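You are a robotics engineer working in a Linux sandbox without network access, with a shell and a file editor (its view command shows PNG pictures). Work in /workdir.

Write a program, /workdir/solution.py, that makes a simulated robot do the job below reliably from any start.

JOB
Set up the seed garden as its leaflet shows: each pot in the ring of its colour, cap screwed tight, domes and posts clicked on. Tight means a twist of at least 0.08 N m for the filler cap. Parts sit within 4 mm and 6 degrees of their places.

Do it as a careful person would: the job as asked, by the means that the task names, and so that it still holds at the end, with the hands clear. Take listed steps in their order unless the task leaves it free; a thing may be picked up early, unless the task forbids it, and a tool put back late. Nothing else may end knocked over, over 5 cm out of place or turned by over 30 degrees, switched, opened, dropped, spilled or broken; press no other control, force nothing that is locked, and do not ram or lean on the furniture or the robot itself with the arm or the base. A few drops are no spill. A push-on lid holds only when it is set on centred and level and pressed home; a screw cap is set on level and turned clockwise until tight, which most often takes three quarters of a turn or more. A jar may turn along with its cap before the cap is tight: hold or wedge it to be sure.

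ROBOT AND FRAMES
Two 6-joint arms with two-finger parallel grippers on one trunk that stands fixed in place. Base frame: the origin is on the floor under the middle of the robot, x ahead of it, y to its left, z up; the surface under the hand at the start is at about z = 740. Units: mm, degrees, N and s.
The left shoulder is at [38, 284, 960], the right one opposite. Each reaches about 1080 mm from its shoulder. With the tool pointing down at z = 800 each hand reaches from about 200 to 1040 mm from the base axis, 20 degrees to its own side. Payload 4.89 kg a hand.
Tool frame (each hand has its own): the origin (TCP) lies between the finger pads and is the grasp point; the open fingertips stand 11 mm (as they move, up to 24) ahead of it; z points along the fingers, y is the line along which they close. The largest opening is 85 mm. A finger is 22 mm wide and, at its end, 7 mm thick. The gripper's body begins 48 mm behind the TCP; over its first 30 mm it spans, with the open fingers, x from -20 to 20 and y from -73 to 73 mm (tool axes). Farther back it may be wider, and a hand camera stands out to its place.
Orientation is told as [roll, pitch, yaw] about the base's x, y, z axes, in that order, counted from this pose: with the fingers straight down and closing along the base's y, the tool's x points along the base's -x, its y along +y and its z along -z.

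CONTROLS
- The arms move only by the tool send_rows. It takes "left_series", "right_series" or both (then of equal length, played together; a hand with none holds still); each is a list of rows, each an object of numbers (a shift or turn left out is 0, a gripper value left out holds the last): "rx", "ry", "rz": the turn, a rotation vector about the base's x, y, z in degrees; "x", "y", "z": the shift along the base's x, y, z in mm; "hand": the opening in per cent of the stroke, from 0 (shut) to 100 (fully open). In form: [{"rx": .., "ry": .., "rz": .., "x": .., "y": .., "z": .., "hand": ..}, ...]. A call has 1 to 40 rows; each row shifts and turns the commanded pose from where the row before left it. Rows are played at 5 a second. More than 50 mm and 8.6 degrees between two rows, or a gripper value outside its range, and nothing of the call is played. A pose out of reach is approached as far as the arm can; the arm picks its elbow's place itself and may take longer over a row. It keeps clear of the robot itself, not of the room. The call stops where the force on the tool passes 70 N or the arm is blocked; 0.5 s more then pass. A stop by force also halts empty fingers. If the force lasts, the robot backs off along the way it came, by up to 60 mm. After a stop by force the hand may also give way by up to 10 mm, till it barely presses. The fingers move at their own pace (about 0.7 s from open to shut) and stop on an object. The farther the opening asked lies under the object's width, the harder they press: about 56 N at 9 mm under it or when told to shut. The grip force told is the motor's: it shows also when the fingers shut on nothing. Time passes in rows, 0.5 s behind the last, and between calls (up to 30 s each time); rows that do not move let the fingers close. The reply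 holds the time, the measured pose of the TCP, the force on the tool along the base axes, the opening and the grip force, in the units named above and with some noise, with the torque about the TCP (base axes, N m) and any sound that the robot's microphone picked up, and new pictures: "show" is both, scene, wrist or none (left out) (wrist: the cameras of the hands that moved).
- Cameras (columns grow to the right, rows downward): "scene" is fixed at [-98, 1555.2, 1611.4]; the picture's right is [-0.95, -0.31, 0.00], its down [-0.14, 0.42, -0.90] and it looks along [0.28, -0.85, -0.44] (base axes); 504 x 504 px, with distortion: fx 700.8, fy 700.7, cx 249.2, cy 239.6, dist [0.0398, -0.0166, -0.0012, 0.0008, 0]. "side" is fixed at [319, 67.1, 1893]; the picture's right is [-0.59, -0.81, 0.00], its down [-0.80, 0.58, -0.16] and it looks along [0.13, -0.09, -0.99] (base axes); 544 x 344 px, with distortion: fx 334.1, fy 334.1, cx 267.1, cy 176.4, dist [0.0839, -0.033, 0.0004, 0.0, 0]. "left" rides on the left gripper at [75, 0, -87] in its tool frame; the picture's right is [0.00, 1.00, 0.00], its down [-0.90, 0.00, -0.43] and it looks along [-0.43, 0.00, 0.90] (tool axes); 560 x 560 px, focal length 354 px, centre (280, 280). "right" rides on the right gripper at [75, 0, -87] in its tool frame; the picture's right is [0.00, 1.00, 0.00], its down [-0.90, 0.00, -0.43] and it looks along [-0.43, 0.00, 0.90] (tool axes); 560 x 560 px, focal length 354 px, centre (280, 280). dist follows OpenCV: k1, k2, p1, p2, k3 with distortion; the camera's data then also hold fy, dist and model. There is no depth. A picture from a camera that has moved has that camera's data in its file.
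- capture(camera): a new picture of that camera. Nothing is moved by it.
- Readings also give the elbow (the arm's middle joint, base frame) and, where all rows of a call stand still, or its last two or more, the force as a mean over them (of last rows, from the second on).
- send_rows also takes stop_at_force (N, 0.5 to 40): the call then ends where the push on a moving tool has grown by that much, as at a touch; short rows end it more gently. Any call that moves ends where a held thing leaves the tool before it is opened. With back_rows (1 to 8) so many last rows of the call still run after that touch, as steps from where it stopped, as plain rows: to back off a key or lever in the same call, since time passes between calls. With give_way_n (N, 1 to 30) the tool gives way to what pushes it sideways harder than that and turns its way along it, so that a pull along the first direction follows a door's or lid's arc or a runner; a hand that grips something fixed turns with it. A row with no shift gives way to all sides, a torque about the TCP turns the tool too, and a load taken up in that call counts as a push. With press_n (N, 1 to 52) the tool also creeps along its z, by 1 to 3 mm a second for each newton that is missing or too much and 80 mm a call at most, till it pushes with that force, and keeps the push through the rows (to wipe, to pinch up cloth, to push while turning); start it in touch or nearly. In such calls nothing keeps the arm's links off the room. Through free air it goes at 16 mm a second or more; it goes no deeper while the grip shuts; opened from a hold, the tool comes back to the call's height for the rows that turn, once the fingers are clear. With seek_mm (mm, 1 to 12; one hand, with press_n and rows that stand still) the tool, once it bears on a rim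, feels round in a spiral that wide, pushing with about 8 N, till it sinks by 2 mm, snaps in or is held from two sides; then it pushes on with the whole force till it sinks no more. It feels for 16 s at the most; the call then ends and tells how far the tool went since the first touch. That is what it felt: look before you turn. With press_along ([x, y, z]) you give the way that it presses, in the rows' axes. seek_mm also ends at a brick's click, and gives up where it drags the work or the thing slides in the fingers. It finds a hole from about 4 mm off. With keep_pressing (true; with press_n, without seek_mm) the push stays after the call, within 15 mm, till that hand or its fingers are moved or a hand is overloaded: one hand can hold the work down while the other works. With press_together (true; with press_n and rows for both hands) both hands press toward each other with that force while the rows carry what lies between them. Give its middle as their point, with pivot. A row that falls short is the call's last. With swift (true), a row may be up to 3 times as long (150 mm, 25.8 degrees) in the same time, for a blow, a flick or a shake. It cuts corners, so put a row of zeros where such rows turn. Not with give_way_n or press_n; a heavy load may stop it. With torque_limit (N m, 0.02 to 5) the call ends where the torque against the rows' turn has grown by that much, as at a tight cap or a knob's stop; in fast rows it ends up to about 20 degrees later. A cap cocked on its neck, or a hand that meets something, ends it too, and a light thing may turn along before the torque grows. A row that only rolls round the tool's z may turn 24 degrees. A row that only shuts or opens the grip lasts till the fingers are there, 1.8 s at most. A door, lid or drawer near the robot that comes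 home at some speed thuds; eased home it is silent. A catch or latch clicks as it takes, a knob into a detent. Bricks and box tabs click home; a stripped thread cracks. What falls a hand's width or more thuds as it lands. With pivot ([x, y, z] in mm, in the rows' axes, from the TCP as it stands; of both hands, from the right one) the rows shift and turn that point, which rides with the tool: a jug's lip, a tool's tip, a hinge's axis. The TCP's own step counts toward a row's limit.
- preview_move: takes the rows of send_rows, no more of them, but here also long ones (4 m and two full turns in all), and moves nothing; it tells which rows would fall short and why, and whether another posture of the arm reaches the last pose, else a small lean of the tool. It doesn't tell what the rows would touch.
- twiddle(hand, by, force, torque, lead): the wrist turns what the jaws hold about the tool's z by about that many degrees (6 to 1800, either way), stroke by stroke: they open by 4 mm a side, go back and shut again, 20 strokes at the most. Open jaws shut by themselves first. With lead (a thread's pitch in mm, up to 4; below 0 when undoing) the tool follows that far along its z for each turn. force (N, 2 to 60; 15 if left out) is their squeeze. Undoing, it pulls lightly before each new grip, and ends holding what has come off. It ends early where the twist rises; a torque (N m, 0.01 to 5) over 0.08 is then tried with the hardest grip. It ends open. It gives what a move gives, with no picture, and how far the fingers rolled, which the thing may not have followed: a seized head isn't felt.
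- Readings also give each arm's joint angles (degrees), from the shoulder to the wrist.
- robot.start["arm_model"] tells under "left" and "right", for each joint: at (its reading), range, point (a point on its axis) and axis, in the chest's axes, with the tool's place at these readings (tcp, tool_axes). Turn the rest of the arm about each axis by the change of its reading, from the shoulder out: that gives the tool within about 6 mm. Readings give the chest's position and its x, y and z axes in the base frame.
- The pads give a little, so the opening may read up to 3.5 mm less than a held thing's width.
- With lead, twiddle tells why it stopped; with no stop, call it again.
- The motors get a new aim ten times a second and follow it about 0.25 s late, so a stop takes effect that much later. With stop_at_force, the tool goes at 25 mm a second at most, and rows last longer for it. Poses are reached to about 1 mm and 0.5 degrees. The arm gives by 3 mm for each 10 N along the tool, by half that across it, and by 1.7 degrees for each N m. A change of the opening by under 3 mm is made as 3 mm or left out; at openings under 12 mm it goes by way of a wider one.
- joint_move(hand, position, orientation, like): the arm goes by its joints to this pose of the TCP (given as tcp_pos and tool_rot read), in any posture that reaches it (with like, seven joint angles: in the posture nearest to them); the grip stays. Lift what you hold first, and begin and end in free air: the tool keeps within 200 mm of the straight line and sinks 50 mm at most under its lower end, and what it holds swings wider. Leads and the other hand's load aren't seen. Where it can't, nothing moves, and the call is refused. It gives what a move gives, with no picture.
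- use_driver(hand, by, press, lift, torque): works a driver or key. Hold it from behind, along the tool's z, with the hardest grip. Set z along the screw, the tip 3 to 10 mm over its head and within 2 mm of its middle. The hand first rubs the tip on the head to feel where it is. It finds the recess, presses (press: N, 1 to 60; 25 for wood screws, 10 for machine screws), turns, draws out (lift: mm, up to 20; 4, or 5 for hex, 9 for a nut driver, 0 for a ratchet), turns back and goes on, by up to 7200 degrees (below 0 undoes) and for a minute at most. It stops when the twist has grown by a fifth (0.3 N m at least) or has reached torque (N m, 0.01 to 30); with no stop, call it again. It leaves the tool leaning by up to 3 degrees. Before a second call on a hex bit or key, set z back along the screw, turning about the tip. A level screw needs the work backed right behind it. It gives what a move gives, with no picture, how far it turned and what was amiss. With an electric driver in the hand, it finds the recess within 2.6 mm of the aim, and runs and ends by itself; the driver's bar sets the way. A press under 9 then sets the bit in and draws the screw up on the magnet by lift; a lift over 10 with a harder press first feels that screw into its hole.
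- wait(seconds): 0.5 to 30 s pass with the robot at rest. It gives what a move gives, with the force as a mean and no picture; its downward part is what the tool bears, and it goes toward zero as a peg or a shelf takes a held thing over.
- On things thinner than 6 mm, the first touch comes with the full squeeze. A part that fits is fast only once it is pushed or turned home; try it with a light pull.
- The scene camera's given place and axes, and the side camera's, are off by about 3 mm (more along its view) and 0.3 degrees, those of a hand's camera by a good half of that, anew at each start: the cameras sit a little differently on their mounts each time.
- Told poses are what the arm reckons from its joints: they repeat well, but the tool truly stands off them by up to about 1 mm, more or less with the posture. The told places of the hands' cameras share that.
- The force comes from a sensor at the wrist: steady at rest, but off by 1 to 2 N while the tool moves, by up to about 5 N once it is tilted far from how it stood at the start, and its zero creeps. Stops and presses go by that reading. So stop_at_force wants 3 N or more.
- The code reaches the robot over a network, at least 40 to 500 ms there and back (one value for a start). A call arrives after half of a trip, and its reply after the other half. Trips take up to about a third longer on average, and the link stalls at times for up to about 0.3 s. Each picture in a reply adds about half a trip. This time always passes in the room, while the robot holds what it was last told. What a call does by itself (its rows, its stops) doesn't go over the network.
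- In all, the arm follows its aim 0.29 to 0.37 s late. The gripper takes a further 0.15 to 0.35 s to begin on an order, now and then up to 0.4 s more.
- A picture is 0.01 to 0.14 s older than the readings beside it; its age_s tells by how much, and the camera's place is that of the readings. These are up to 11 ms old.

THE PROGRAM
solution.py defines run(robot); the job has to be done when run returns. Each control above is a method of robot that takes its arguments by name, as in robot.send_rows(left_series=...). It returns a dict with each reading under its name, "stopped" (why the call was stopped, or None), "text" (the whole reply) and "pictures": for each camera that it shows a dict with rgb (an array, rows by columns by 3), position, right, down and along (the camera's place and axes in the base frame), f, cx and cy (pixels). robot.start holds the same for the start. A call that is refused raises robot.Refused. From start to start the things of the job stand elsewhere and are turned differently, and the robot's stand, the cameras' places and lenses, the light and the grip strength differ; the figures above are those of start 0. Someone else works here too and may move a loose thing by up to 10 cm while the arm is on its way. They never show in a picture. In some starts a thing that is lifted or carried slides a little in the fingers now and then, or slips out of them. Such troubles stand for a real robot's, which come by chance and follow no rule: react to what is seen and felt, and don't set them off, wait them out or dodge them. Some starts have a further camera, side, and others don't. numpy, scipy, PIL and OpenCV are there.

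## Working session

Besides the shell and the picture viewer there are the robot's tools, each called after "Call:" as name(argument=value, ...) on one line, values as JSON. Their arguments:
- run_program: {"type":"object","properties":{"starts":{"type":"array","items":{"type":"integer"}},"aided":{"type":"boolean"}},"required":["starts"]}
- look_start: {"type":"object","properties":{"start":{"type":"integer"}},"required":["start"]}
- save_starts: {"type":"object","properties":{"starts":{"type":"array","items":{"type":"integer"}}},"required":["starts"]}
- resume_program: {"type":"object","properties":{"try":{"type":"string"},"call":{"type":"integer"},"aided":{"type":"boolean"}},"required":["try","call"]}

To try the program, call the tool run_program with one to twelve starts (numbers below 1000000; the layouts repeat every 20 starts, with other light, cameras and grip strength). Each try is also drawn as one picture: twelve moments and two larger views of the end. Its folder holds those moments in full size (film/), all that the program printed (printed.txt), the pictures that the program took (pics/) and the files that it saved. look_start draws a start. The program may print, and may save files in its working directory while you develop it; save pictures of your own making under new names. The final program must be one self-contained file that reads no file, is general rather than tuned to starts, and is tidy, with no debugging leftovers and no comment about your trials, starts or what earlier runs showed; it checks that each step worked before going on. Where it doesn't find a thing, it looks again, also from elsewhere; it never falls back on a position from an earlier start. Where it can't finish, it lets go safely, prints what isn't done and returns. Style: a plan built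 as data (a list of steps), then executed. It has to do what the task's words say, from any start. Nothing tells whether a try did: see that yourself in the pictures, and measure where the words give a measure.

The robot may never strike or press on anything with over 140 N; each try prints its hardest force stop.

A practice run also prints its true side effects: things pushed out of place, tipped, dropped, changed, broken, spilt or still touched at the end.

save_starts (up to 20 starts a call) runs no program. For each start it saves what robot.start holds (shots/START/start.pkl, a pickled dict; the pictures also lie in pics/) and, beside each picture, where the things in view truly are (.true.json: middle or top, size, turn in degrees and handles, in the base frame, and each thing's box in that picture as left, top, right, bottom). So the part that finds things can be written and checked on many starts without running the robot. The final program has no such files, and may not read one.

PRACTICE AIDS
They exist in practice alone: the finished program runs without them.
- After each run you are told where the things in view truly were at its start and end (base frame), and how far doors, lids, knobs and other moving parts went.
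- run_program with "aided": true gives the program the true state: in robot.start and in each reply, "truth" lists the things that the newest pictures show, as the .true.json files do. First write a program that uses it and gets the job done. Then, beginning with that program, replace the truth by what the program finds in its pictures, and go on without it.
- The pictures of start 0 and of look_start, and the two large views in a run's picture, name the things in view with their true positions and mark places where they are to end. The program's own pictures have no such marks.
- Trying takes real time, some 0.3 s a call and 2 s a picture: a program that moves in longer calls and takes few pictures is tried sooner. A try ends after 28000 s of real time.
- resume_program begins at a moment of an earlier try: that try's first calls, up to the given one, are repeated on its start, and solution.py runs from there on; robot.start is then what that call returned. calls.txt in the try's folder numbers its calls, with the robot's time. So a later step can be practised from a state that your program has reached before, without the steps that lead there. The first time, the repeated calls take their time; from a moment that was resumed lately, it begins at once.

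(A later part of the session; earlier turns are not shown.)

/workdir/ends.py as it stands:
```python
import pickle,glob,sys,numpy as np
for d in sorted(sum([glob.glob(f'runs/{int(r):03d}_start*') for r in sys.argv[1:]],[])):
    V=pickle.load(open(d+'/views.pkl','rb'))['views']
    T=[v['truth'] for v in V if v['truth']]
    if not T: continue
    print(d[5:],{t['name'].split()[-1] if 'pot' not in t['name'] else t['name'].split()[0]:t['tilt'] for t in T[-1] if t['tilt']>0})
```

Call:
run_program(starts=[912,933,954,975,996,1017,1038,1059,900,921,942,963])

```text
start 912: the program ran to its end; ended at 1141 s after 680 calls; force stops 0; side effects: none; picture: runs/062_start912/film.png
truly, at the start (base frame, mm): garden tank middle [726.0, 69.0, 787.0], turned -92.0 degrees; level float middle [788.0, 295.0, 790.0], turned -92.0 degrees; grow deck middle [676.0, 415.0, 765.0], turned -2.0 degrees; green net pot middle [697.0, -165.0, 780.0], turned -92.0 degrees; seed sponge middle [543.0, -231.0, 783.0], turned -92.0 degrees; purple net pot middle [545.0, -161.0, 780.0], turned -92.0 degrees; seed sponge middle [619.0, -233.0, 783.0], turned -92.0 degrees; yellow net pot middle [773.0, -168.0, 780.0], turned -92.0 degrees; seed sponge middle [695.0, -235.0, 783.0], turned -92.0 degrees; orange net pot middle [621.0, -163.0, 780.0], turned -92.0 degrees; seed sponge middle [771.0, -238.0, 783.0], turned -92.0 degrees; lamp bar middle [576.0, 73.0, 757.0], turned -92.0 degrees; filler cap middle [568.0, 302.0, 758.0], turned -92.0 degrees; sprouting dome middle [541.0, -301.0, 765.0], turned -92.0 degrees; sprouting dome middle [617.0, -303.0, 765.0], turned -92.0 degrees; sprouting dome middle [693.0, -305.0, 765.0], turned -92.0 degrees
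truly, at the end (base frame, mm): garden tank middle [730.0, 68.0, 787.0], turned -89.0 degrees; level float middle [764.0, 135.0, 812.0], turned -37.0 degrees; grow deck middle [731.0, 69.0, 833.0], turned -89.0 degrees; green net pot middle [710.0, 167.0, 817.0], turned -151.0 degrees; seed sponge middle [712.0, 102.0, 823.0], turned -94.0 degrees; purple net pot middle [711.0, 101.0, 817.0], turned -134.0 degrees; seed sponge middle [712.0, 37.0, 823.0], turned -92.0 degrees; yellow net pot middle [712.0, 36.0, 817.0], turned 44.0 degrees; seed sponge middle [713.0, -31.0, 823.0], turned -92.0 degrees; orange net pot middle [713.0, -31.0, 817.0], turned -91.0 degrees; seed sponge middle [709.0, 167.0, 823.0], turned -92.0 degrees; lamp bar middle [710.0, 69.0, 927.0], turned -89.0 degrees; filler cap middle [766.0, 3.0, 837.0], turned 143.0 degrees; sprouting dome middle [713.0, -31.0, 857.0], turned -121.0 degrees; sprouting dome middle [711.0, 101.0, 857.0], turned -76.0 degrees; sprouting dome middle [710.0, 167.0, 857.0], turned -106.0 degrees
Taking it up again: the cap is not surely tight
The seed garden is set up.

start 933: the program ran to its end; ended at 963 s after 586 calls; force stops 0; side effects: none; picture: runs/062_start933/film.png
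truly, at the start (base frame, mm): garden tank middle [516.0, 2.0, 787.0], turned -89.0 degrees; level float middle [569.0, 231.0, 790.0], turned -89.0 degrees; grow deck middle [452.0, 346.0, 765.0], turned 1.0 degrees; green net pot middle [497.0, -233.0, 780.0], turned -89.0 degrees; seed sponge middle [346.0, -305.0, 783.0], turned -89.0 degrees; purple net pot middle [345.0, -235.0, 780.0], turned -89.0 degrees; seed sponge middle [422.0, -304.0, 783.0], turned -89.0 degrees; yellow net pot middle [573.0, -232.0, 780.0], turned -89.0 degrees; seed sponge middle [498.0, -303.0, 783.0], turned -89.0 degrees; orange net pot middle [421.0, -234.0, 780.0], turned -89.0 degrees; seed sponge middle [573.0, -302.0, 783.0], turned -89.0 degrees; lamp bar middle [366.0, 0.0, 757.0], turned -89.0 degrees; filler cap middle [349.0, 228.0, 758.0], turned -89.0 degrees; sprouting dome middle [346.0, -375.0, 765.0], turned -89.0 degrees; sprouting dome middle [422.0, -374.0, 765.0], turned -89.0 degrees; sprouting dome middle [498.0, -373.0, 765.0], turned -89.0 degrees
truly, at the end (base frame, mm): garden tank middle [517.0, 2.0, 787.0], turned -89.0 degrees; level float middle [550.0, 68.0, 812.0], turned -44.0 degrees; grow deck middle [517.0, 1.0, 833.0], turned -89.0 degrees; green net pot middle [496.0, 100.0, 817.0], turned -73.0 degrees; seed sponge middle [495.0, 101.0, 823.0], turned -88.0 degrees; purple net pot middle [497.0, 34.0, 817.0], turned -104.0 degrees; seed sponge middle [499.0, -98.0, 823.0], turned -88.0 degrees; yellow net pot middle [498.0, -32.0, 817.0], turned -163.0 degrees; seed sponge middle [498.0, -31.0, 823.0], turned -88.0 degrees; orange net pot middle [499.0, -99.0, 817.0], turned -77.0 degrees; seed sponge middle [496.0, 34.0, 823.0],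 turned -83.0 degrees; lamp bar middle [497.0, 1.0, 927.0], turned -89.0 degrees; filler cap middle [552.0, -65.0, 837.0], turned 57.0 degrees; sprouting dome middle [497.0, 34.0, 857.0], turned 166.0 degrees; sprouting dome middle [496.0, 100.0, 857.0], turned -58.0 degrees; sprouting dome middle [498.0, -32.0, 857.0], turned -85.0 degrees
The seed garden is set up.

start 954: the program ran to its end; ended at 1189 s after 668 calls; force stops 0; side effects: none; picture: runs/062_start954/film.png
truly, at the start (base frame, mm): garden tank middle [533.0, 28.0, 787.0], turned -89.0 degrees; level float middle [585.0, 257.0, 790.0], turned -89.0 degrees; grow deck middle [469.0, 373.0, 765.0], turned 1.0 degrees; green net pot middle [513.0, -207.0, 780.0], turned -89.0 degrees; seed sponge middle [362.0, -278.0, 783.0], turned -89.0 degrees; purple net pot middle [361.0, -208.0, 780.0], turned -89.0 degrees; seed sponge middle [438.0, -278.0, 783.0], turned -89.0 degrees; yellow net pot middle [589.0, -206.0, 780.0], turned -89.0 degrees; seed sponge middle [514.0, -277.0, 783.0], turned -89.0 degrees; orange net pot middle [437.0, -208.0, 780.0], turned -89.0 degrees; seed sponge middle [590.0, -276.0, 783.0], turned -89.0 degrees; lamp bar middle [383.0, 27.0, 757.0], turned -89.0 degrees; filler cap middle [365.0, 255.0, 758.0], turned -89.0 degrees; sprouting dome middle [362.0, -348.0, 765.0], turned -89.0 degrees; sprouting dome middle [438.0, -348.0, 765.0], turned -89.0 degrees; sprouting dome middle [514.0, -347.0, 765.0], turned -89.0 degrees
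truly, at the end (base frame, mm): garden tank middle [533.0, 31.0, 787.0], turned -88.0 degrees; level float middle [564.0, 98.0, 812.0], turned -122.0 degrees; grow deck middle [534.0, 30.0, 833.0], turned -88.0 degrees; green net pot middle [510.0, 130.0, 817.0], turned -72.0 degrees; seed sponge middle [516.0, -3.0, 823.0], turned -86.0 degrees; purple net pot middle [515.0, 64.0, 817.0], turned -163.0 degrees; seed sponge middle [519.0, -71.0, 823.0], turned -79.0 degrees; yellow net pot middle [517.0, -3.0, 817.0], turned -102.0 degrees; seed sponge middle [514.0, 64.0, 823.0], turned -87.0 degrees; orange net pot middle [519.0, -71.0, 817.0], turned -73.0 degrees; seed sponge middle [510.0, 131.0, 823.0], turned -88.0 degrees; lamp bar middle [514.0, 29.0, 927.0], turned -87.0 degrees; filler cap middle [571.0, -34.0, 837.0], turned 57.0 degrees; sprouting dome middle [519.0, -71.0, 857.0], turned -146.0 degrees; sprouting dome middle [510.0, 130.0, 857.0], turned 153.0 degrees; sprouting dome middle [517.0, -3.0, 857.0], turned -158.0 degrees
Taking it up again: the tank is not where it was
Taking it up again: the dome 1 has been moved
The seed garden is set up.

start 975: the program ran to its end; ended at 1257 s after 633 calls; force stops 0; side effects: none; picture: runs/062_start975/film.png
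truly, at the start (base frame, mm): garden tank middle [511.0, 42.0, 787.0], turned -86.0 degrees; level float middle [549.0, 274.0, 790.0], turned -86.0 degrees; grow deck middle [426.0, 382.0, 765.0], turned 4.0 degrees; green net pot middle [506.0, -194.0, 780.0], turned -86.0 degrees; seed sponge middle [360.0, -275.0, 783.0], turned -86.0 degrees; purple net pot middle [355.0, -205.0, 780.0], turned -86.0 degrees; seed sponge middle [436.0, -269.0, 783.0], turned -86.0 degrees; yellow net pot middle [582.0, -188.0, 780.0], turned -86.0 degrees; seed sponge middle [511.0, -264.0, 783.0], turned -86.0 degrees; orange net pot middle [431.0, -199.0, 780.0], turned -86.0 degrees; seed sponge middle [587.0, -258.0, 783.0], turned -86.0 degrees; lamp bar middle [361.0, 31.0, 757.0], turned -86.0 degrees; filler cap middle [330.0, 257.0, 758.0], turned -86.0 degrees; sprouting dome middle [365.0, -345.0, 765.0], turned -86.0 degrees; sprouting dome middle [441.0, -339.0, 765.0], turned -86.0 degrees; sprouting dome middle [517.0, -333.0, 765.0], turned -86.0 degrees
truly, at the end (base frame, mm): garden tank middle [512.0, 42.0, 787.0], turned -86.0 degrees; level float middle [542.0, 110.0, 812.0], turned -37.0 degrees; grow deck middle [513.0, 42.0, 833.0], turned -86.0 degrees; green net pot middle [486.0, 139.0, 817.0], turned -97.0 degrees; seed sponge middle [491.0, 74.0, 823.0], turned -73.0 degrees; purple net pot middle [491.0, 74.0, 817.0], turned -97.0 degrees; seed sponge middle [501.0, -57.0, 823.0], turned -82.0 degrees; yellow net pot middle [496.0, 8.0, 817.0], turned -127.0 degrees; seed sponge middle [485.0, 140.0, 823.0], turned -80.0 degrees; orange net pot middle [500.0, -58.0, 817.0], turned -82.0 degrees; seed sponge middle [496.0, 9.0, 823.0],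 turned -68.0 degrees; lamp bar middle [492.0, 40.0, 927.0], turned -86.0 degrees; filler cap middle [552.0, -22.0, 837.0], turned 66.0 degrees; sprouting dome middle [491.0, 74.0, 857.0], turned -21.0 degrees; sprouting dome middle [486.0, 139.0, 857.0], turned -82.0 degrees; sprouting dome middle [496.0, 8.0, 857.0], turned -82.0 degrees
Taking it up again: the sponge 2 slipped out of the fingers
Taking it up again: the sponge 3 slipped out of the fingers
The seed garden is set up.

start 996: the program ran to its end; ended at 950 s after 645 calls; force stops 0; side effects: none; picture: runs/062_start996/film.png
truly, at the start (base frame, mm): garden tank middle [471.0, 50.0, 787.0], turned -91.0 degrees; level float middle [531.0, 276.0, 790.0], turned -91.0 degrees; grow deck middle [419.0, 396.0, 765.0], turned -1.0 degrees; green net pot middle [444.0, -185.0, 780.0], turned -91.0 degrees; seed sponge middle [290.0, -251.0, 783.0], turned -91.0 degrees; purple net pot middle [292.0, -181.0, 780.0], turned -91.0 degrees; seed sponge middle [366.0, -253.0, 783.0], turned -91.0 degrees; yellow net pot middle [519.0, -187.0, 780.0], turned -91.0 degrees; seed sponge middle [442.0, -255.0, 783.0], turned -91.0 degrees; orange net pot middle [368.0, -183.0, 780.0], turned -91.0 degrees; seed sponge middle [518.0, -257.0, 783.0], turned -91.0 degrees; lamp bar middle [321.0, 53.0, 757.0], turned -91.0 degrees; filler cap middle [311.0, 281.0, 758.0], turned -91.0 degrees; sprouting dome middle [288.0, -321.0, 765.0], turned -91.0 degrees; sprouting dome middle [364.0, -323.0, 765.0], turned -91.0 degrees; sprouting dome middle [440.0, -325.0, 765.0], turned -91.0 degrees
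truly, at the end (base frame, mm): garden tank middle [472.0, 49.0, 787.0], turned -91.0 degrees; level float middle [507.0, 114.0, 812.0], turned -48.0 degrees; grow deck middle [472.0, 48.0, 833.0], turned -91.0 degrees; green net pot middle [455.0, 148.0, 817.0], turned -47.0 degrees; seed sponge middle [453.0, 15.0, 823.0], turned -94.0 degrees; purple net pot middle [453.0, 82.0, 817.0], turned -138.0 degrees; seed sponge middle [451.0, -51.0, 823.0], turned -102.0 degrees; yellow net pot middle [453.0, 15.0, 817.0], turned -137.0 degrees; seed sponge middle [454.0, 149.0, 823.0], turned -93.0 degrees; orange net pot middle [451.0, -50.0, 817.0], turned -91.0 degrees; seed sponge middle [454.0, 82.0, 823.0], turned -96.0 degrees; lamp bar middle [451.0, 50.0, 927.0], turned -91.0 degrees; filler cap middle [505.0, -19.0, 837.0], turned 149.0 degrees; sprouting dome middle [451.0, -50.0, 857.0], turned -108.0 degrees; sprouting dome middle [453.0, 82.0, 857.0], turned -78.0 degrees; sprouting dome middle [455.0, 148.0, 857.0], turned -78.0 degrees
The seed garden is set up.

start 1017: the program ran to its end; ended at 1083 s after 675 calls; force stops 0; side effects: none; picture: runs/062_start1017/film.png
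truly, at the start (base frame, mm): garden tank middle [488.0, 20.0, 787.0], turned -92.0 degrees; level float middle [550.0, 246.0, 790.0], turned -92.0 degrees; grow deck middle [438.0, 366.0, 765.0], turned -2.0 degrees; green net pot middle [460.0, -215.0, 780.0], turned -92.0 degrees; seed sponge middle [306.0, -280.0, 783.0], turned -92.0 degrees; purple net pot middle [308.0, -211.0, 780.0], turned -92.0 degrees; seed sponge middle [382.0, -283.0, 783.0], turned -92.0 degrees; yellow net pot middle [536.0, -217.0, 780.0], turned -92.0 degrees; seed sponge middle [458.0, -285.0, 783.0], turned -92.0 degrees; orange net pot middle [384.0, -213.0, 780.0], turned -92.0 degrees; seed sponge middle [534.0, -287.0, 783.0], turned -92.0 degrees; lamp bar middle [338.0, 24.0, 757.0], turned -92.0 degrees; filler cap middle [330.0, 252.0, 758.0], turned -92.0 degrees; sprouting dome middle [304.0, -350.0, 765.0], turned -92.0 degrees; sprouting dome middle [380.0, -353.0, 765.0], turned -92.0 degrees; sprouting dome middle [456.0, -355.0, 765.0], turned -92.0 degrees
truly, at the end (base frame, mm): garden tank middle [489.0, 19.0, 787.0], turned -92.0 degrees; level float middle [525.0, 84.0, 812.0], turned -49.0 degrees; grow deck middle [488.0, 18.0, 833.0], turned -92.0 degrees; green net pot middle [473.0, 118.0, 817.0], turned -78.0 degrees; seed sponge middle [473.0, 118.0, 823.0], turned -94.0 degrees; purple net pot middle [470.0, 51.0, 817.0], turned -168.0 degrees; seed sponge middle [465.0, -79.0, 823.0], turned -94.0 degrees; yellow net pot middle [468.0, -14.0, 817.0], turned 12.0 degrees; seed sponge middle [469.0, -14.0, 823.0], turned -94.0 degrees; orange net pot middle [466.0, -80.0, 817.0], turned -94.0 degrees; seed sponge middle [470.0, 50.0, 823.0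], turned -88.0 degrees; lamp bar middle [470.0, 20.0, 927.0], turned -92.0 degrees; filler cap middle [520.0, -49.0, 837.0], turned 142.0 degrees; sprouting dome middle [466.0, -80.0, 857.0], turned -78.0 degrees; sprouting dome middle [468.0, -14.0, 857.0], turned -153.0 degrees; sprouting dome middle [470.0, 51.0, 857.0], turned -93.0 degrees
The seed garden is set up.

start 1038: the program ran to its end; ended at 1191 s after 609 calls; force stops 0; side effects: none; picture: runs/062_start1038/film.png
truly, at the start (base frame, mm): garden tank middle [526.0, 137.0, 787.0], turned -90.0 degrees; level float middle [580.0, 365.0, 790.0], turned -90.0 degrees; grow deck middle [464.0, 482.0, 765.0], turned 0.0 degrees; green net pot middle [506.0, -98.0, 780.0], turned -90.0 degrees; seed sponge middle [354.0, -169.0, 783.0], turned -90.0 degrees; purple net pot middle [354.0, -99.0, 780.0], turned -90.0 degrees; seed sponge middle [430.0, -168.0, 783.0], turned -90.0 degrees; yellow net pot middle [582.0, -98.0, 780.0], turned -90.0 degrees; seed sponge middle [506.0, -168.0, 783.0], turned -90.0 degrees; orange net pot middle [430.0, -98.0, 780.0], turned -90.0 degrees; seed sponge middle [582.0, -168.0, 783.0], turned -90.0 degrees; lamp bar middle [376.0, 136.0, 757.0], turned -90.0 degrees; filler cap middle [360.0, 364.0, 758.0], turned -90.0 degrees; sprouting dome middle [354.0, -239.0, 765.0], turned -90.0 degrees; sprouting dome middle [430.0, -238.0, 765.0], turned -90.0 degrees; sprouting dome middle [506.0, -238.0, 765.0], turned -90.0 degrees
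truly, at the end (base frame, mm): garden tank middle [527.0, 137.0, 787.0], turned -90.0 degrees; level float middle [561.0, 203.0, 812.0], turned -45.0 degrees; grow deck middle [528.0, 136.0, 833.0], turned -89.0 degrees; green net pot middle [507.0, 234.0, 817.0], turned -135.0 degrees; seed sponge middle [507.0, 235.0, 823.0], turned -90.0 degrees; purple net pot middle [508.0, 169.0, 817.0], turned -149.0 degrees; seed sponge middle [508.0, 38.0, 823.0], turned -89.0 degrees; yellow net pot middle [508.0, 103.0, 817.0], turned -134.0 degrees; seed sponge middle [508.0, 104.0, 823.0], turned -89.0 degrees; orange net pot middle [509.0, 38.0, 817.0], turned -89.0 degrees; seed sponge middle [507.0, 169.0, 823.0], turned -89.0 degrees; lamp bar middle [507.0, 138.0, 927.0], turned -90.0 degrees; filler cap middle [562.0, 70.0, 837.0], turned 56.0 degrees; sprouting dome middle [509.0, 38.0, 857.0], turned -149.0 degrees; sprouting dome middle [507.0, 234.0, 857.0], turned -103.0 degrees; sprouting dome middle [508.0, 169.0, 857.0], turned 39.0 degrees
Taking it up again: the dome 3 has been moved
The seed garden is set up.

start 1059: the program ran to its end; ended at 1101 s after 665 calls; force stops 0; side effects: none; picture: runs/062_start1059/film.png
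truly, at the start (base frame, mm): garden tank middle [480.0, 127.0, 787.0], turned -91.0 degrees; level float middle [541.0, 353.0, 790.0], turned -91.0 degrees; grow deck middle [428.0, 473.0, 765.0], turned -1.0 degrees; green net pot middle [453.0, -108.0, 780.0], turned -91.0 degrees; seed sponge middle [300.0, -174.0, 783.0], turned -91.0 degrees; purple net pot middle [301.0, -105.0, 780.0], turned -91.0 degrees; seed sponge middle [376.0, -176.0, 783.0], turned -91.0 degrees; yellow net pot middle [529.0, -110.0, 780.0], turned -91.0 degrees; seed sponge middle [452.0, -178.0, 783.0], turned -91.0 degrees; orange net pot middle [377.0, -106.0, 780.0], turned -91.0 degrees; seed sponge middle [528.0, -180.0, 783.0], turned -91.0 degrees; lamp bar middle [331.0, 130.0, 757.0], turned -91.0 degrees; filler cap middle [321.0, 358.0, 758.0], turned -91.0 degrees; sprouting dome middle [298.0, -244.0, 765.0], turned -91.0 degrees; sprouting dome middle [374.0, -246.0, 765.0], turned -91.0 degrees; sprouting dome middle [450.0, -248.0, 765.0], turned -91.0 degrees
truly, at the end (base frame, mm): garden tank middle [482.0, 126.0, 787.0], turned -90.0 degrees; level float middle [516.0, 192.0, 812.0], turned -47.0 degrees; grow deck middle [482.0, 125.0, 833.0], turned -91.0 degrees; green net pot middle [464.0, 225.0, 817.0], turned -53.0 degrees; seed sponge middle [463.0, 160.0, 823.0], turned -94.0 degrees; purple net pot middle [464.0, 160.0, 817.0], turned -166.0 degrees; seed sponge middle [464.0, 93.0, 823.0], turned -93.0 degrees; yellow net pot middle [464.0, 92.0, 817.0], turned -113.0 degrees; seed sponge middle [462.0, 28.0, 823.0], turned -94.0 degrees; orange net pot middle [463.0, 28.0, 817.0], turned -77.0 degrees; seed sponge middle [464.0, 226.0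, 823.0], turned -97.0 degrees; lamp bar middle [462.0, 126.0, 927.0], turned -91.0 degrees; filler cap middle [516.0, 59.0, 837.0], turned 109.0 degrees; sprouting dome middle [464.0, 160.0, 857.0], turned -77.0 degrees; sprouting dome middle [464.0, 92.0, 857.0], turned 13.0 degrees; sprouting dome middle [463.0, 28.0, 857.0], turned -62.0 degrees
The seed garden is set up.

start 900: the program ran to its end; ended at 982 s after 589 calls; force stops 0; side effects: none; picture: runs/062_start900/film.png
truly, at the start (base frame, mm): garden tank middle [525.0, 91.0, 787.0], turned -90.0 degrees; level float middle [581.0, 319.0, 790.0], turned -90.0 degrees; grow deck middle [466.0, 436.0, 765.0], turned 0.0 degrees; green net pot middle [501.0, -144.0, 780.0], turned -90.0 degrees; seed sponge middle [349.0, -213.0, 783.0], turned -90.0 degrees; purple net pot middle [349.0, -143.0, 780.0], turned -90.0 degrees; seed sponge middle [425.0, -213.0, 783.0], turned -90.0 degrees; yellow net pot middle [577.0, -144.0, 780.0], turned -90.0 degrees; seed sponge middle [501.0, -214.0, 783.0], turned -90.0 degrees; orange net pot middle [425.0, -143.0, 780.0], turned -90.0 degrees; seed sponge middle [577.0, -214.0, 783.0], turned -90.0 degrees; lamp bar middle [375.0, 92.0, 757.0], turned -90.0 degrees; filler cap middle [361.0, 320.0, 758.0], turned -90.0 degrees; sprouting dome middle [349.0, -283.0, 765.0], turned -90.0 degrees; sprouting dome middle [425.0, -283.0, 765.0], turned -90.0 degrees; sprouting dome middle [501.0, -284.0, 765.0], turned -90.0 degrees
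truly, at the end (base frame, mm): garden tank middle [525.0, 91.0, 787.0], turned -90.0 degrees; level float middle [559.0, 157.0, 812.0], turned -46.0 degrees; grow deck middle [525.0, 90.0, 833.0], turned -90.0 degrees; green net pot middle [506.0, 189.0, 817.0], turned -45.0 degrees; seed sponge middle [505.0, 124.0, 823.0], turned -90.0 degrees; purple net pot middle [506.0, 123.0, 817.0], turned -135.0 degrees; seed sponge middle [505.0, -9.0, 823.0], turned -93.0 degrees; yellow net pot middle [506.0, 57.0, 817.0], turned -135.0 degrees; seed sponge middle [506.0, 58.0, 823.0], turned -93.0 degrees; orange net pot middle [506.0, -9.0, 817.0], turned -90.0 degrees; seed sponge middle [506.0, 188.0, 823.0], turned -86.0 degrees; lamp bar middle [506.0, 91.0, 927.0], turned -90.0 degrees; filler cap middle [559.0, 24.0, 837.0], turned 57.0 degrees; sprouting dome middle [506.0, -9.0, 857.0], turned -75.0 degrees; sprouting dome middle [506.0, 189.0, 857.0], turned 135.0 degrees; sprouting dome middle [506.0, 57.0, 857.0], turned 29.0 degrees
Taking it up again: the deck has been moved
The seed garden is set up.

start 921: the program ran to its end; ended at 1020 s after 647 calls; force stops 0; side effects: none; picture: runs/062_start921/film.png
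truly, at the start (base frame, mm): garden tank middle [485.0, 52.0, 787.0], turned -92.0 degrees; level float middle [546.0, 279.0, 790.0], turned -92.0 degrees; grow deck middle [435.0, 399.0, 765.0], turned -2.0 degrees; green net pot middle [456.0, -182.0, 780.0], turned -92.0 degrees; seed sponge middle [302.0, -247.0, 783.0], turned -92.0 degrees; purple net pot middle [304.0, -177.0, 780.0], turned -92.0 degrees; seed sponge middle [378.0, -250.0, 783.0], turned -92.0 degrees; yellow net pot middle [532.0, -184.0, 780.0], turned -92.0 degrees; seed sponge middle [454.0, -252.0, 783.0], turned -92.0 degrees; orange net pot middle [380.0, -180.0, 780.0], turned -92.0 degrees; seed sponge middle [530.0, -254.0, 783.0], turned -92.0 degrees; lamp bar middle [335.0, 57.0, 757.0], turned -92.0 degrees; filler cap middle [326.0, 285.0, 758.0], turned -92.0 degrees; sprouting dome middle [300.0, -317.0, 765.0], turned -92.0 degrees; sprouting dome middle [376.0, -319.0, 765.0], turned -92.0 degrees; sprouting dome middle [452.0, -322.0, 765.0], turned -92.0 degrees
truly, at the end (base frame, mm): garden tank middle [485.0, 52.0, 787.0], turned -92.0 degrees; level float middle [522.0, 118.0, 812.0], turned -48.0 degrees; grow deck middle [485.0, 52.0, 833.0], turned -91.0 degrees; green net pot middle [467.0, 153.0, 817.0], turned -78.0 degrees; seed sponge middle [466.0, 86.0, 823.0], turned -92.0 degrees; purple net pot middle [466.0, 87.0, 817.0], turned -109.0 degrees; seed sponge middle [464.0, 21.0, 823.0], turned -94.0 degrees; yellow net pot middle [464.0, 20.0, 817.0], turned 13.0 degrees; seed sponge middle [462.0, -45.0, 823.0], turned -94.0 degrees; orange net pot middle [463.0, -46.0, 817.0], turned -79.0 degrees; seed sponge middle [466.0, 154.0, 823.0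], turned -93.0 degrees; lamp bar middle [465.0, 54.0, 927.0], turned -91.0 degrees; filler cap middle [517.0, -14.0, 837.0], turned 144.0 degrees; sprouting dome middle [463.0, -46.0, 857.0], turned -108.0 degrees; sprouting dome middle [464.0, 20.0, 857.0], turned -94.0 degrees; sprouting dome middle [467.0, 153.0, 857.0], turned -89.0 degrees
The seed garden is set up.

start 942: the program ran to its end; ended at 1292 s after 757 calls; force stops 0; side effects: none; picture: runs/062_start942/film.png
truly, at the start (base frame, mm): garden tank middle [486.0, 29.0, 787.0], turned -91.0 degrees; level float middle [543.0, 256.0, 790.0], turned -91.0 degrees; grow deck middle [429.0, 374.0, 765.0], turned -1.0 degrees; green net pot middle [462.0, -206.0, 780.0], turned -91.0 degrees; seed sponge middle [310.0, -275.0, 783.0], turned -91.0 degrees; purple net pot middle [310.0, -205.0, 780.0], turned -91.0 degrees; seed sponge middle [386.0, -275.0, 783.0], turned -91.0 degrees; yellow net pot middle [538.0, -207.0, 780.0], turned -91.0 degrees; seed sponge middle [462.0, -276.0, 783.0], turned -91.0 degrees; orange net pot middle [386.0, -205.0, 780.0], turned -91.0 degrees; seed sponge middle [538.0, -277.0, 783.0], turned -91.0 degrees; lamp bar middle [336.0, 30.0, 757.0], turned -91.0 degrees; filler cap middle [323.0, 258.0, 758.0], turned -91.0 degrees; sprouting dome middle [309.0, -345.0, 765.0], turned -91.0 degrees; sprouting dome middle [385.0, -345.0, 765.0], turned -91.0 degrees; sprouting dome middle [461.0, -346.0, 765.0], turned -91.0 degrees
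truly, at the end (base frame, mm): garden tank middle [483.0, 27.0, 787.0], turned -85.0 degrees; level float middle [511.0, 96.0, 812.0], turned -121.0 degrees; grow deck middle [485.0, 26.0, 833.0], turned -85.0 degrees; green net pot middle [454.0, 121.0, 817.0], turned -132.0 degrees; seed sponge middle [464.0, 57.0, 823.0], turned -91.0 degrees; purple net pot middle [463.0, 57.0, 817.0], turned -140.0 degrees; seed sponge middle [474.0, -74.0, 823.0], turned -86.0 degrees; yellow net pot middle [469.0, -10.0, 817.0], turned -130.0 degrees; seed sponge middle [470.0, -9.0, 823.0], turned -85.0 degrees; orange net pot middle [475.0, -74.0, 817.0], turned -82.0 degrees; seed sponge middle [455.0, 121.0, 823.0], turned -88.0 degrees; lamp bar middle [463.0, 25.0, 927.0], turned -85.0 degrees; filler cap middle [525.0, -37.0, 837.0], turned 151.0 degrees; sprouting dome middle [475.0, -74.0, 857.0], turned -55.0 degrees; sprouting dome middle [463.0, 57.0, 857.0], turned -73.0 degrees; sprouting dome middle [454.0, 121.0, 857.0], turned -160.0 degrees
Taking it up again: the cap is not surely tight
Taking it up again: the dome 1 has been moved
Taking it up again: the lamp bar slipped out of the fingers
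The seed garden is set up.

start 963: the program ran to its end; ended at 1211 s after 583 calls; force stops 0; side effects: none; picture: runs/062_start963/film.png
truly, at the start (base frame, mm): garden tank middle [520.0, 144.0, 787.0], turned -87.0 degrees; level float middle [564.0, 374.0, 790.0], turned -87.0 degrees; grow deck middle [444.0, 486.0, 765.0], turned 3.0 degrees; green net pot middle [508.0, -92.0, 780.0], turned -87.0 degrees; seed sponge middle [359.0, -168.0, 783.0], turned -87.0 degrees; purple net pot middle [356.0, -99.0, 780.0], turned -87.0 degrees; seed sponge middle [435.0, -165.0, 783.0], turned -87.0 degrees; yellow net pot middle [584.0, -88.0, 780.0], turned -87.0 degrees; seed sponge middle [511.0, -162.0, 783.0], turned -87.0 degrees; orange net pot middle [432.0, -95.0, 780.0], turned -87.0 degrees; seed sponge middle [587.0, -158.0, 783.0], turned -87.0 degrees; lamp bar middle [370.0, 137.0, 757.0], turned -87.0 degrees; filler cap middle [345.0, 364.0, 758.0], turned -87.0 degrees; sprouting dome middle [363.0, -238.0, 765.0], turned -87.0 degrees; sprouting dome middle [438.0, -235.0, 765.0], turned -87.0 degrees; sprouting dome middle [514.0, -232.0, 765.0], turned -87.0 degrees
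truly, at the end (base frame, mm): garden tank middle [520.0, 144.0, 787.0], turned -87.0 degrees; level float middle [552.0, 211.0, 812.0], turned -130.0 degrees; grow deck middle [521.0, 143.0, 833.0], turned -87.0 degrees; green net pot middle [498.0, 242.0, 817.0], turned -100.0 degrees; seed sponge middle [499.0, 175.0, 823.0], turned -83.0 degrees; purple net pot middle [500.0, 174.0, 817.0], turned -100.0 degrees; seed sponge middle [508.0, 43.0, 823.0], turned -81.0 degrees; yellow net pot middle [504.0, 110.0, 817.0], turned -129.0 degrees; seed sponge middle [498.0, 243.0, 823.0], turned -81.0 degrees; orange net pot middle [507.0, 43.0, 817.0], turned -85.0 degrees; seed sponge middle [503.0, 110.0, 823.0], turned -84.0 degrees; lamp bar middle [500.0, 143.0, 927.0], turned -88.0 degrees; filler cap middle [559.0, 79.0, 837.0], turned 60.0 degrees; sprouting dome middle [507.0, 43.0, 857.0], turned 170.0 degrees; sprouting dome middle [500.0, 174.0, 857.0], turned -84.0 degrees; sprouting dome middle [504.0, 110.0, 857.0], turned -100.0 degrees
The seed garden is set up.
```

```bash
cd /workdir; python3 /tmp/ends.py 062 >/dev/null; cat /tmp/ends.py; cat caps.py
```

```text
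import sys, glob, os
from PIL import Image, ImageDraw
run = sys.argv[1]
dirs = sorted(glob.glob(f'runs/{run}_start*'))
tiles = []
for d in dirs:
    f = sorted(glob.glob(d + '/film/11_*'))[0]
    im = Image.open(f).convert('RGB')
    print(d, im.size)
    tiles.append((d, im))
W = 504
sheet = Image.new('RGB', (4 * 420, ((len(tiles) + 3) // 4) * 420))
for i, (d, im) in enumerate(tiles):
    w, h = im.size
    t = im.crop((int(w*0.2), int(h*0.2), int(w*0.8), int(h*0.8))).resize((420, 420), Image.LANCZOS)
    ImageDraw.Draw(t).text((4, 4), d[-8:], fill=(255, 255, 0))
    sheet.paste(t, ((i % 4) * 420, (i // 4) * 420))
sheet.save(f'/tmp/ends_{run}.png')
import re,glob,sys,numpy as np
for d in sorted(sum([glob.glob(f'runs/{int(r):03d}_start*') for r in sys.argv[1:]],[])):
    L=open(d+'/log.txt').read(); m=re.search(r'== step 2 .*?(?=== step 3|== end)',L,re.S)
    if not m: continue
    out=[];last=None;tot=0;seat=None;fin=(0,0)
    for l in m[0].split('\n'):
        f=re.search(r'follow deck .*? \[[\d. -]+ ([\d.]+)\] h',l)
        if f and seat is None: seat=float(f[1])+11.8+25.6
        g=re.search(r'-> \[(.*?)\] \[(.*?)\] F\[(.*?)\] T\[(.*?)\]',l)
        if 'MISHAP' in l: out.append('MISHAP')
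        if not g or ' wait ' in l: continue
        p,r,F,T=(np.array(x.split(),float) for x in g.groups())
        if 'TOUCH' in l and not out: out.append(f'touch {p[2]-seat:+.1f}')
        if 'press_n' in l and seat:
            tot+=last[1][2]-r[2]
            if 'torque_limit' in l: out.append(f'{tot:.0f}:{last[0][2]-seat:+.1f}>{p[2]-seat:+.1f}'+('!' if 'the torque' in l else '')+f'(m{np.hypot(*T[:2]):.1f})')
            else: fin=(p[2]-seat,T[2])
        last=(p,r)
    print(d[5:].replace('_start','_'),' '.join(out),f'| {tot:.0f} {fin[0]:+.1f} T{fin[1]:.2f}')
```

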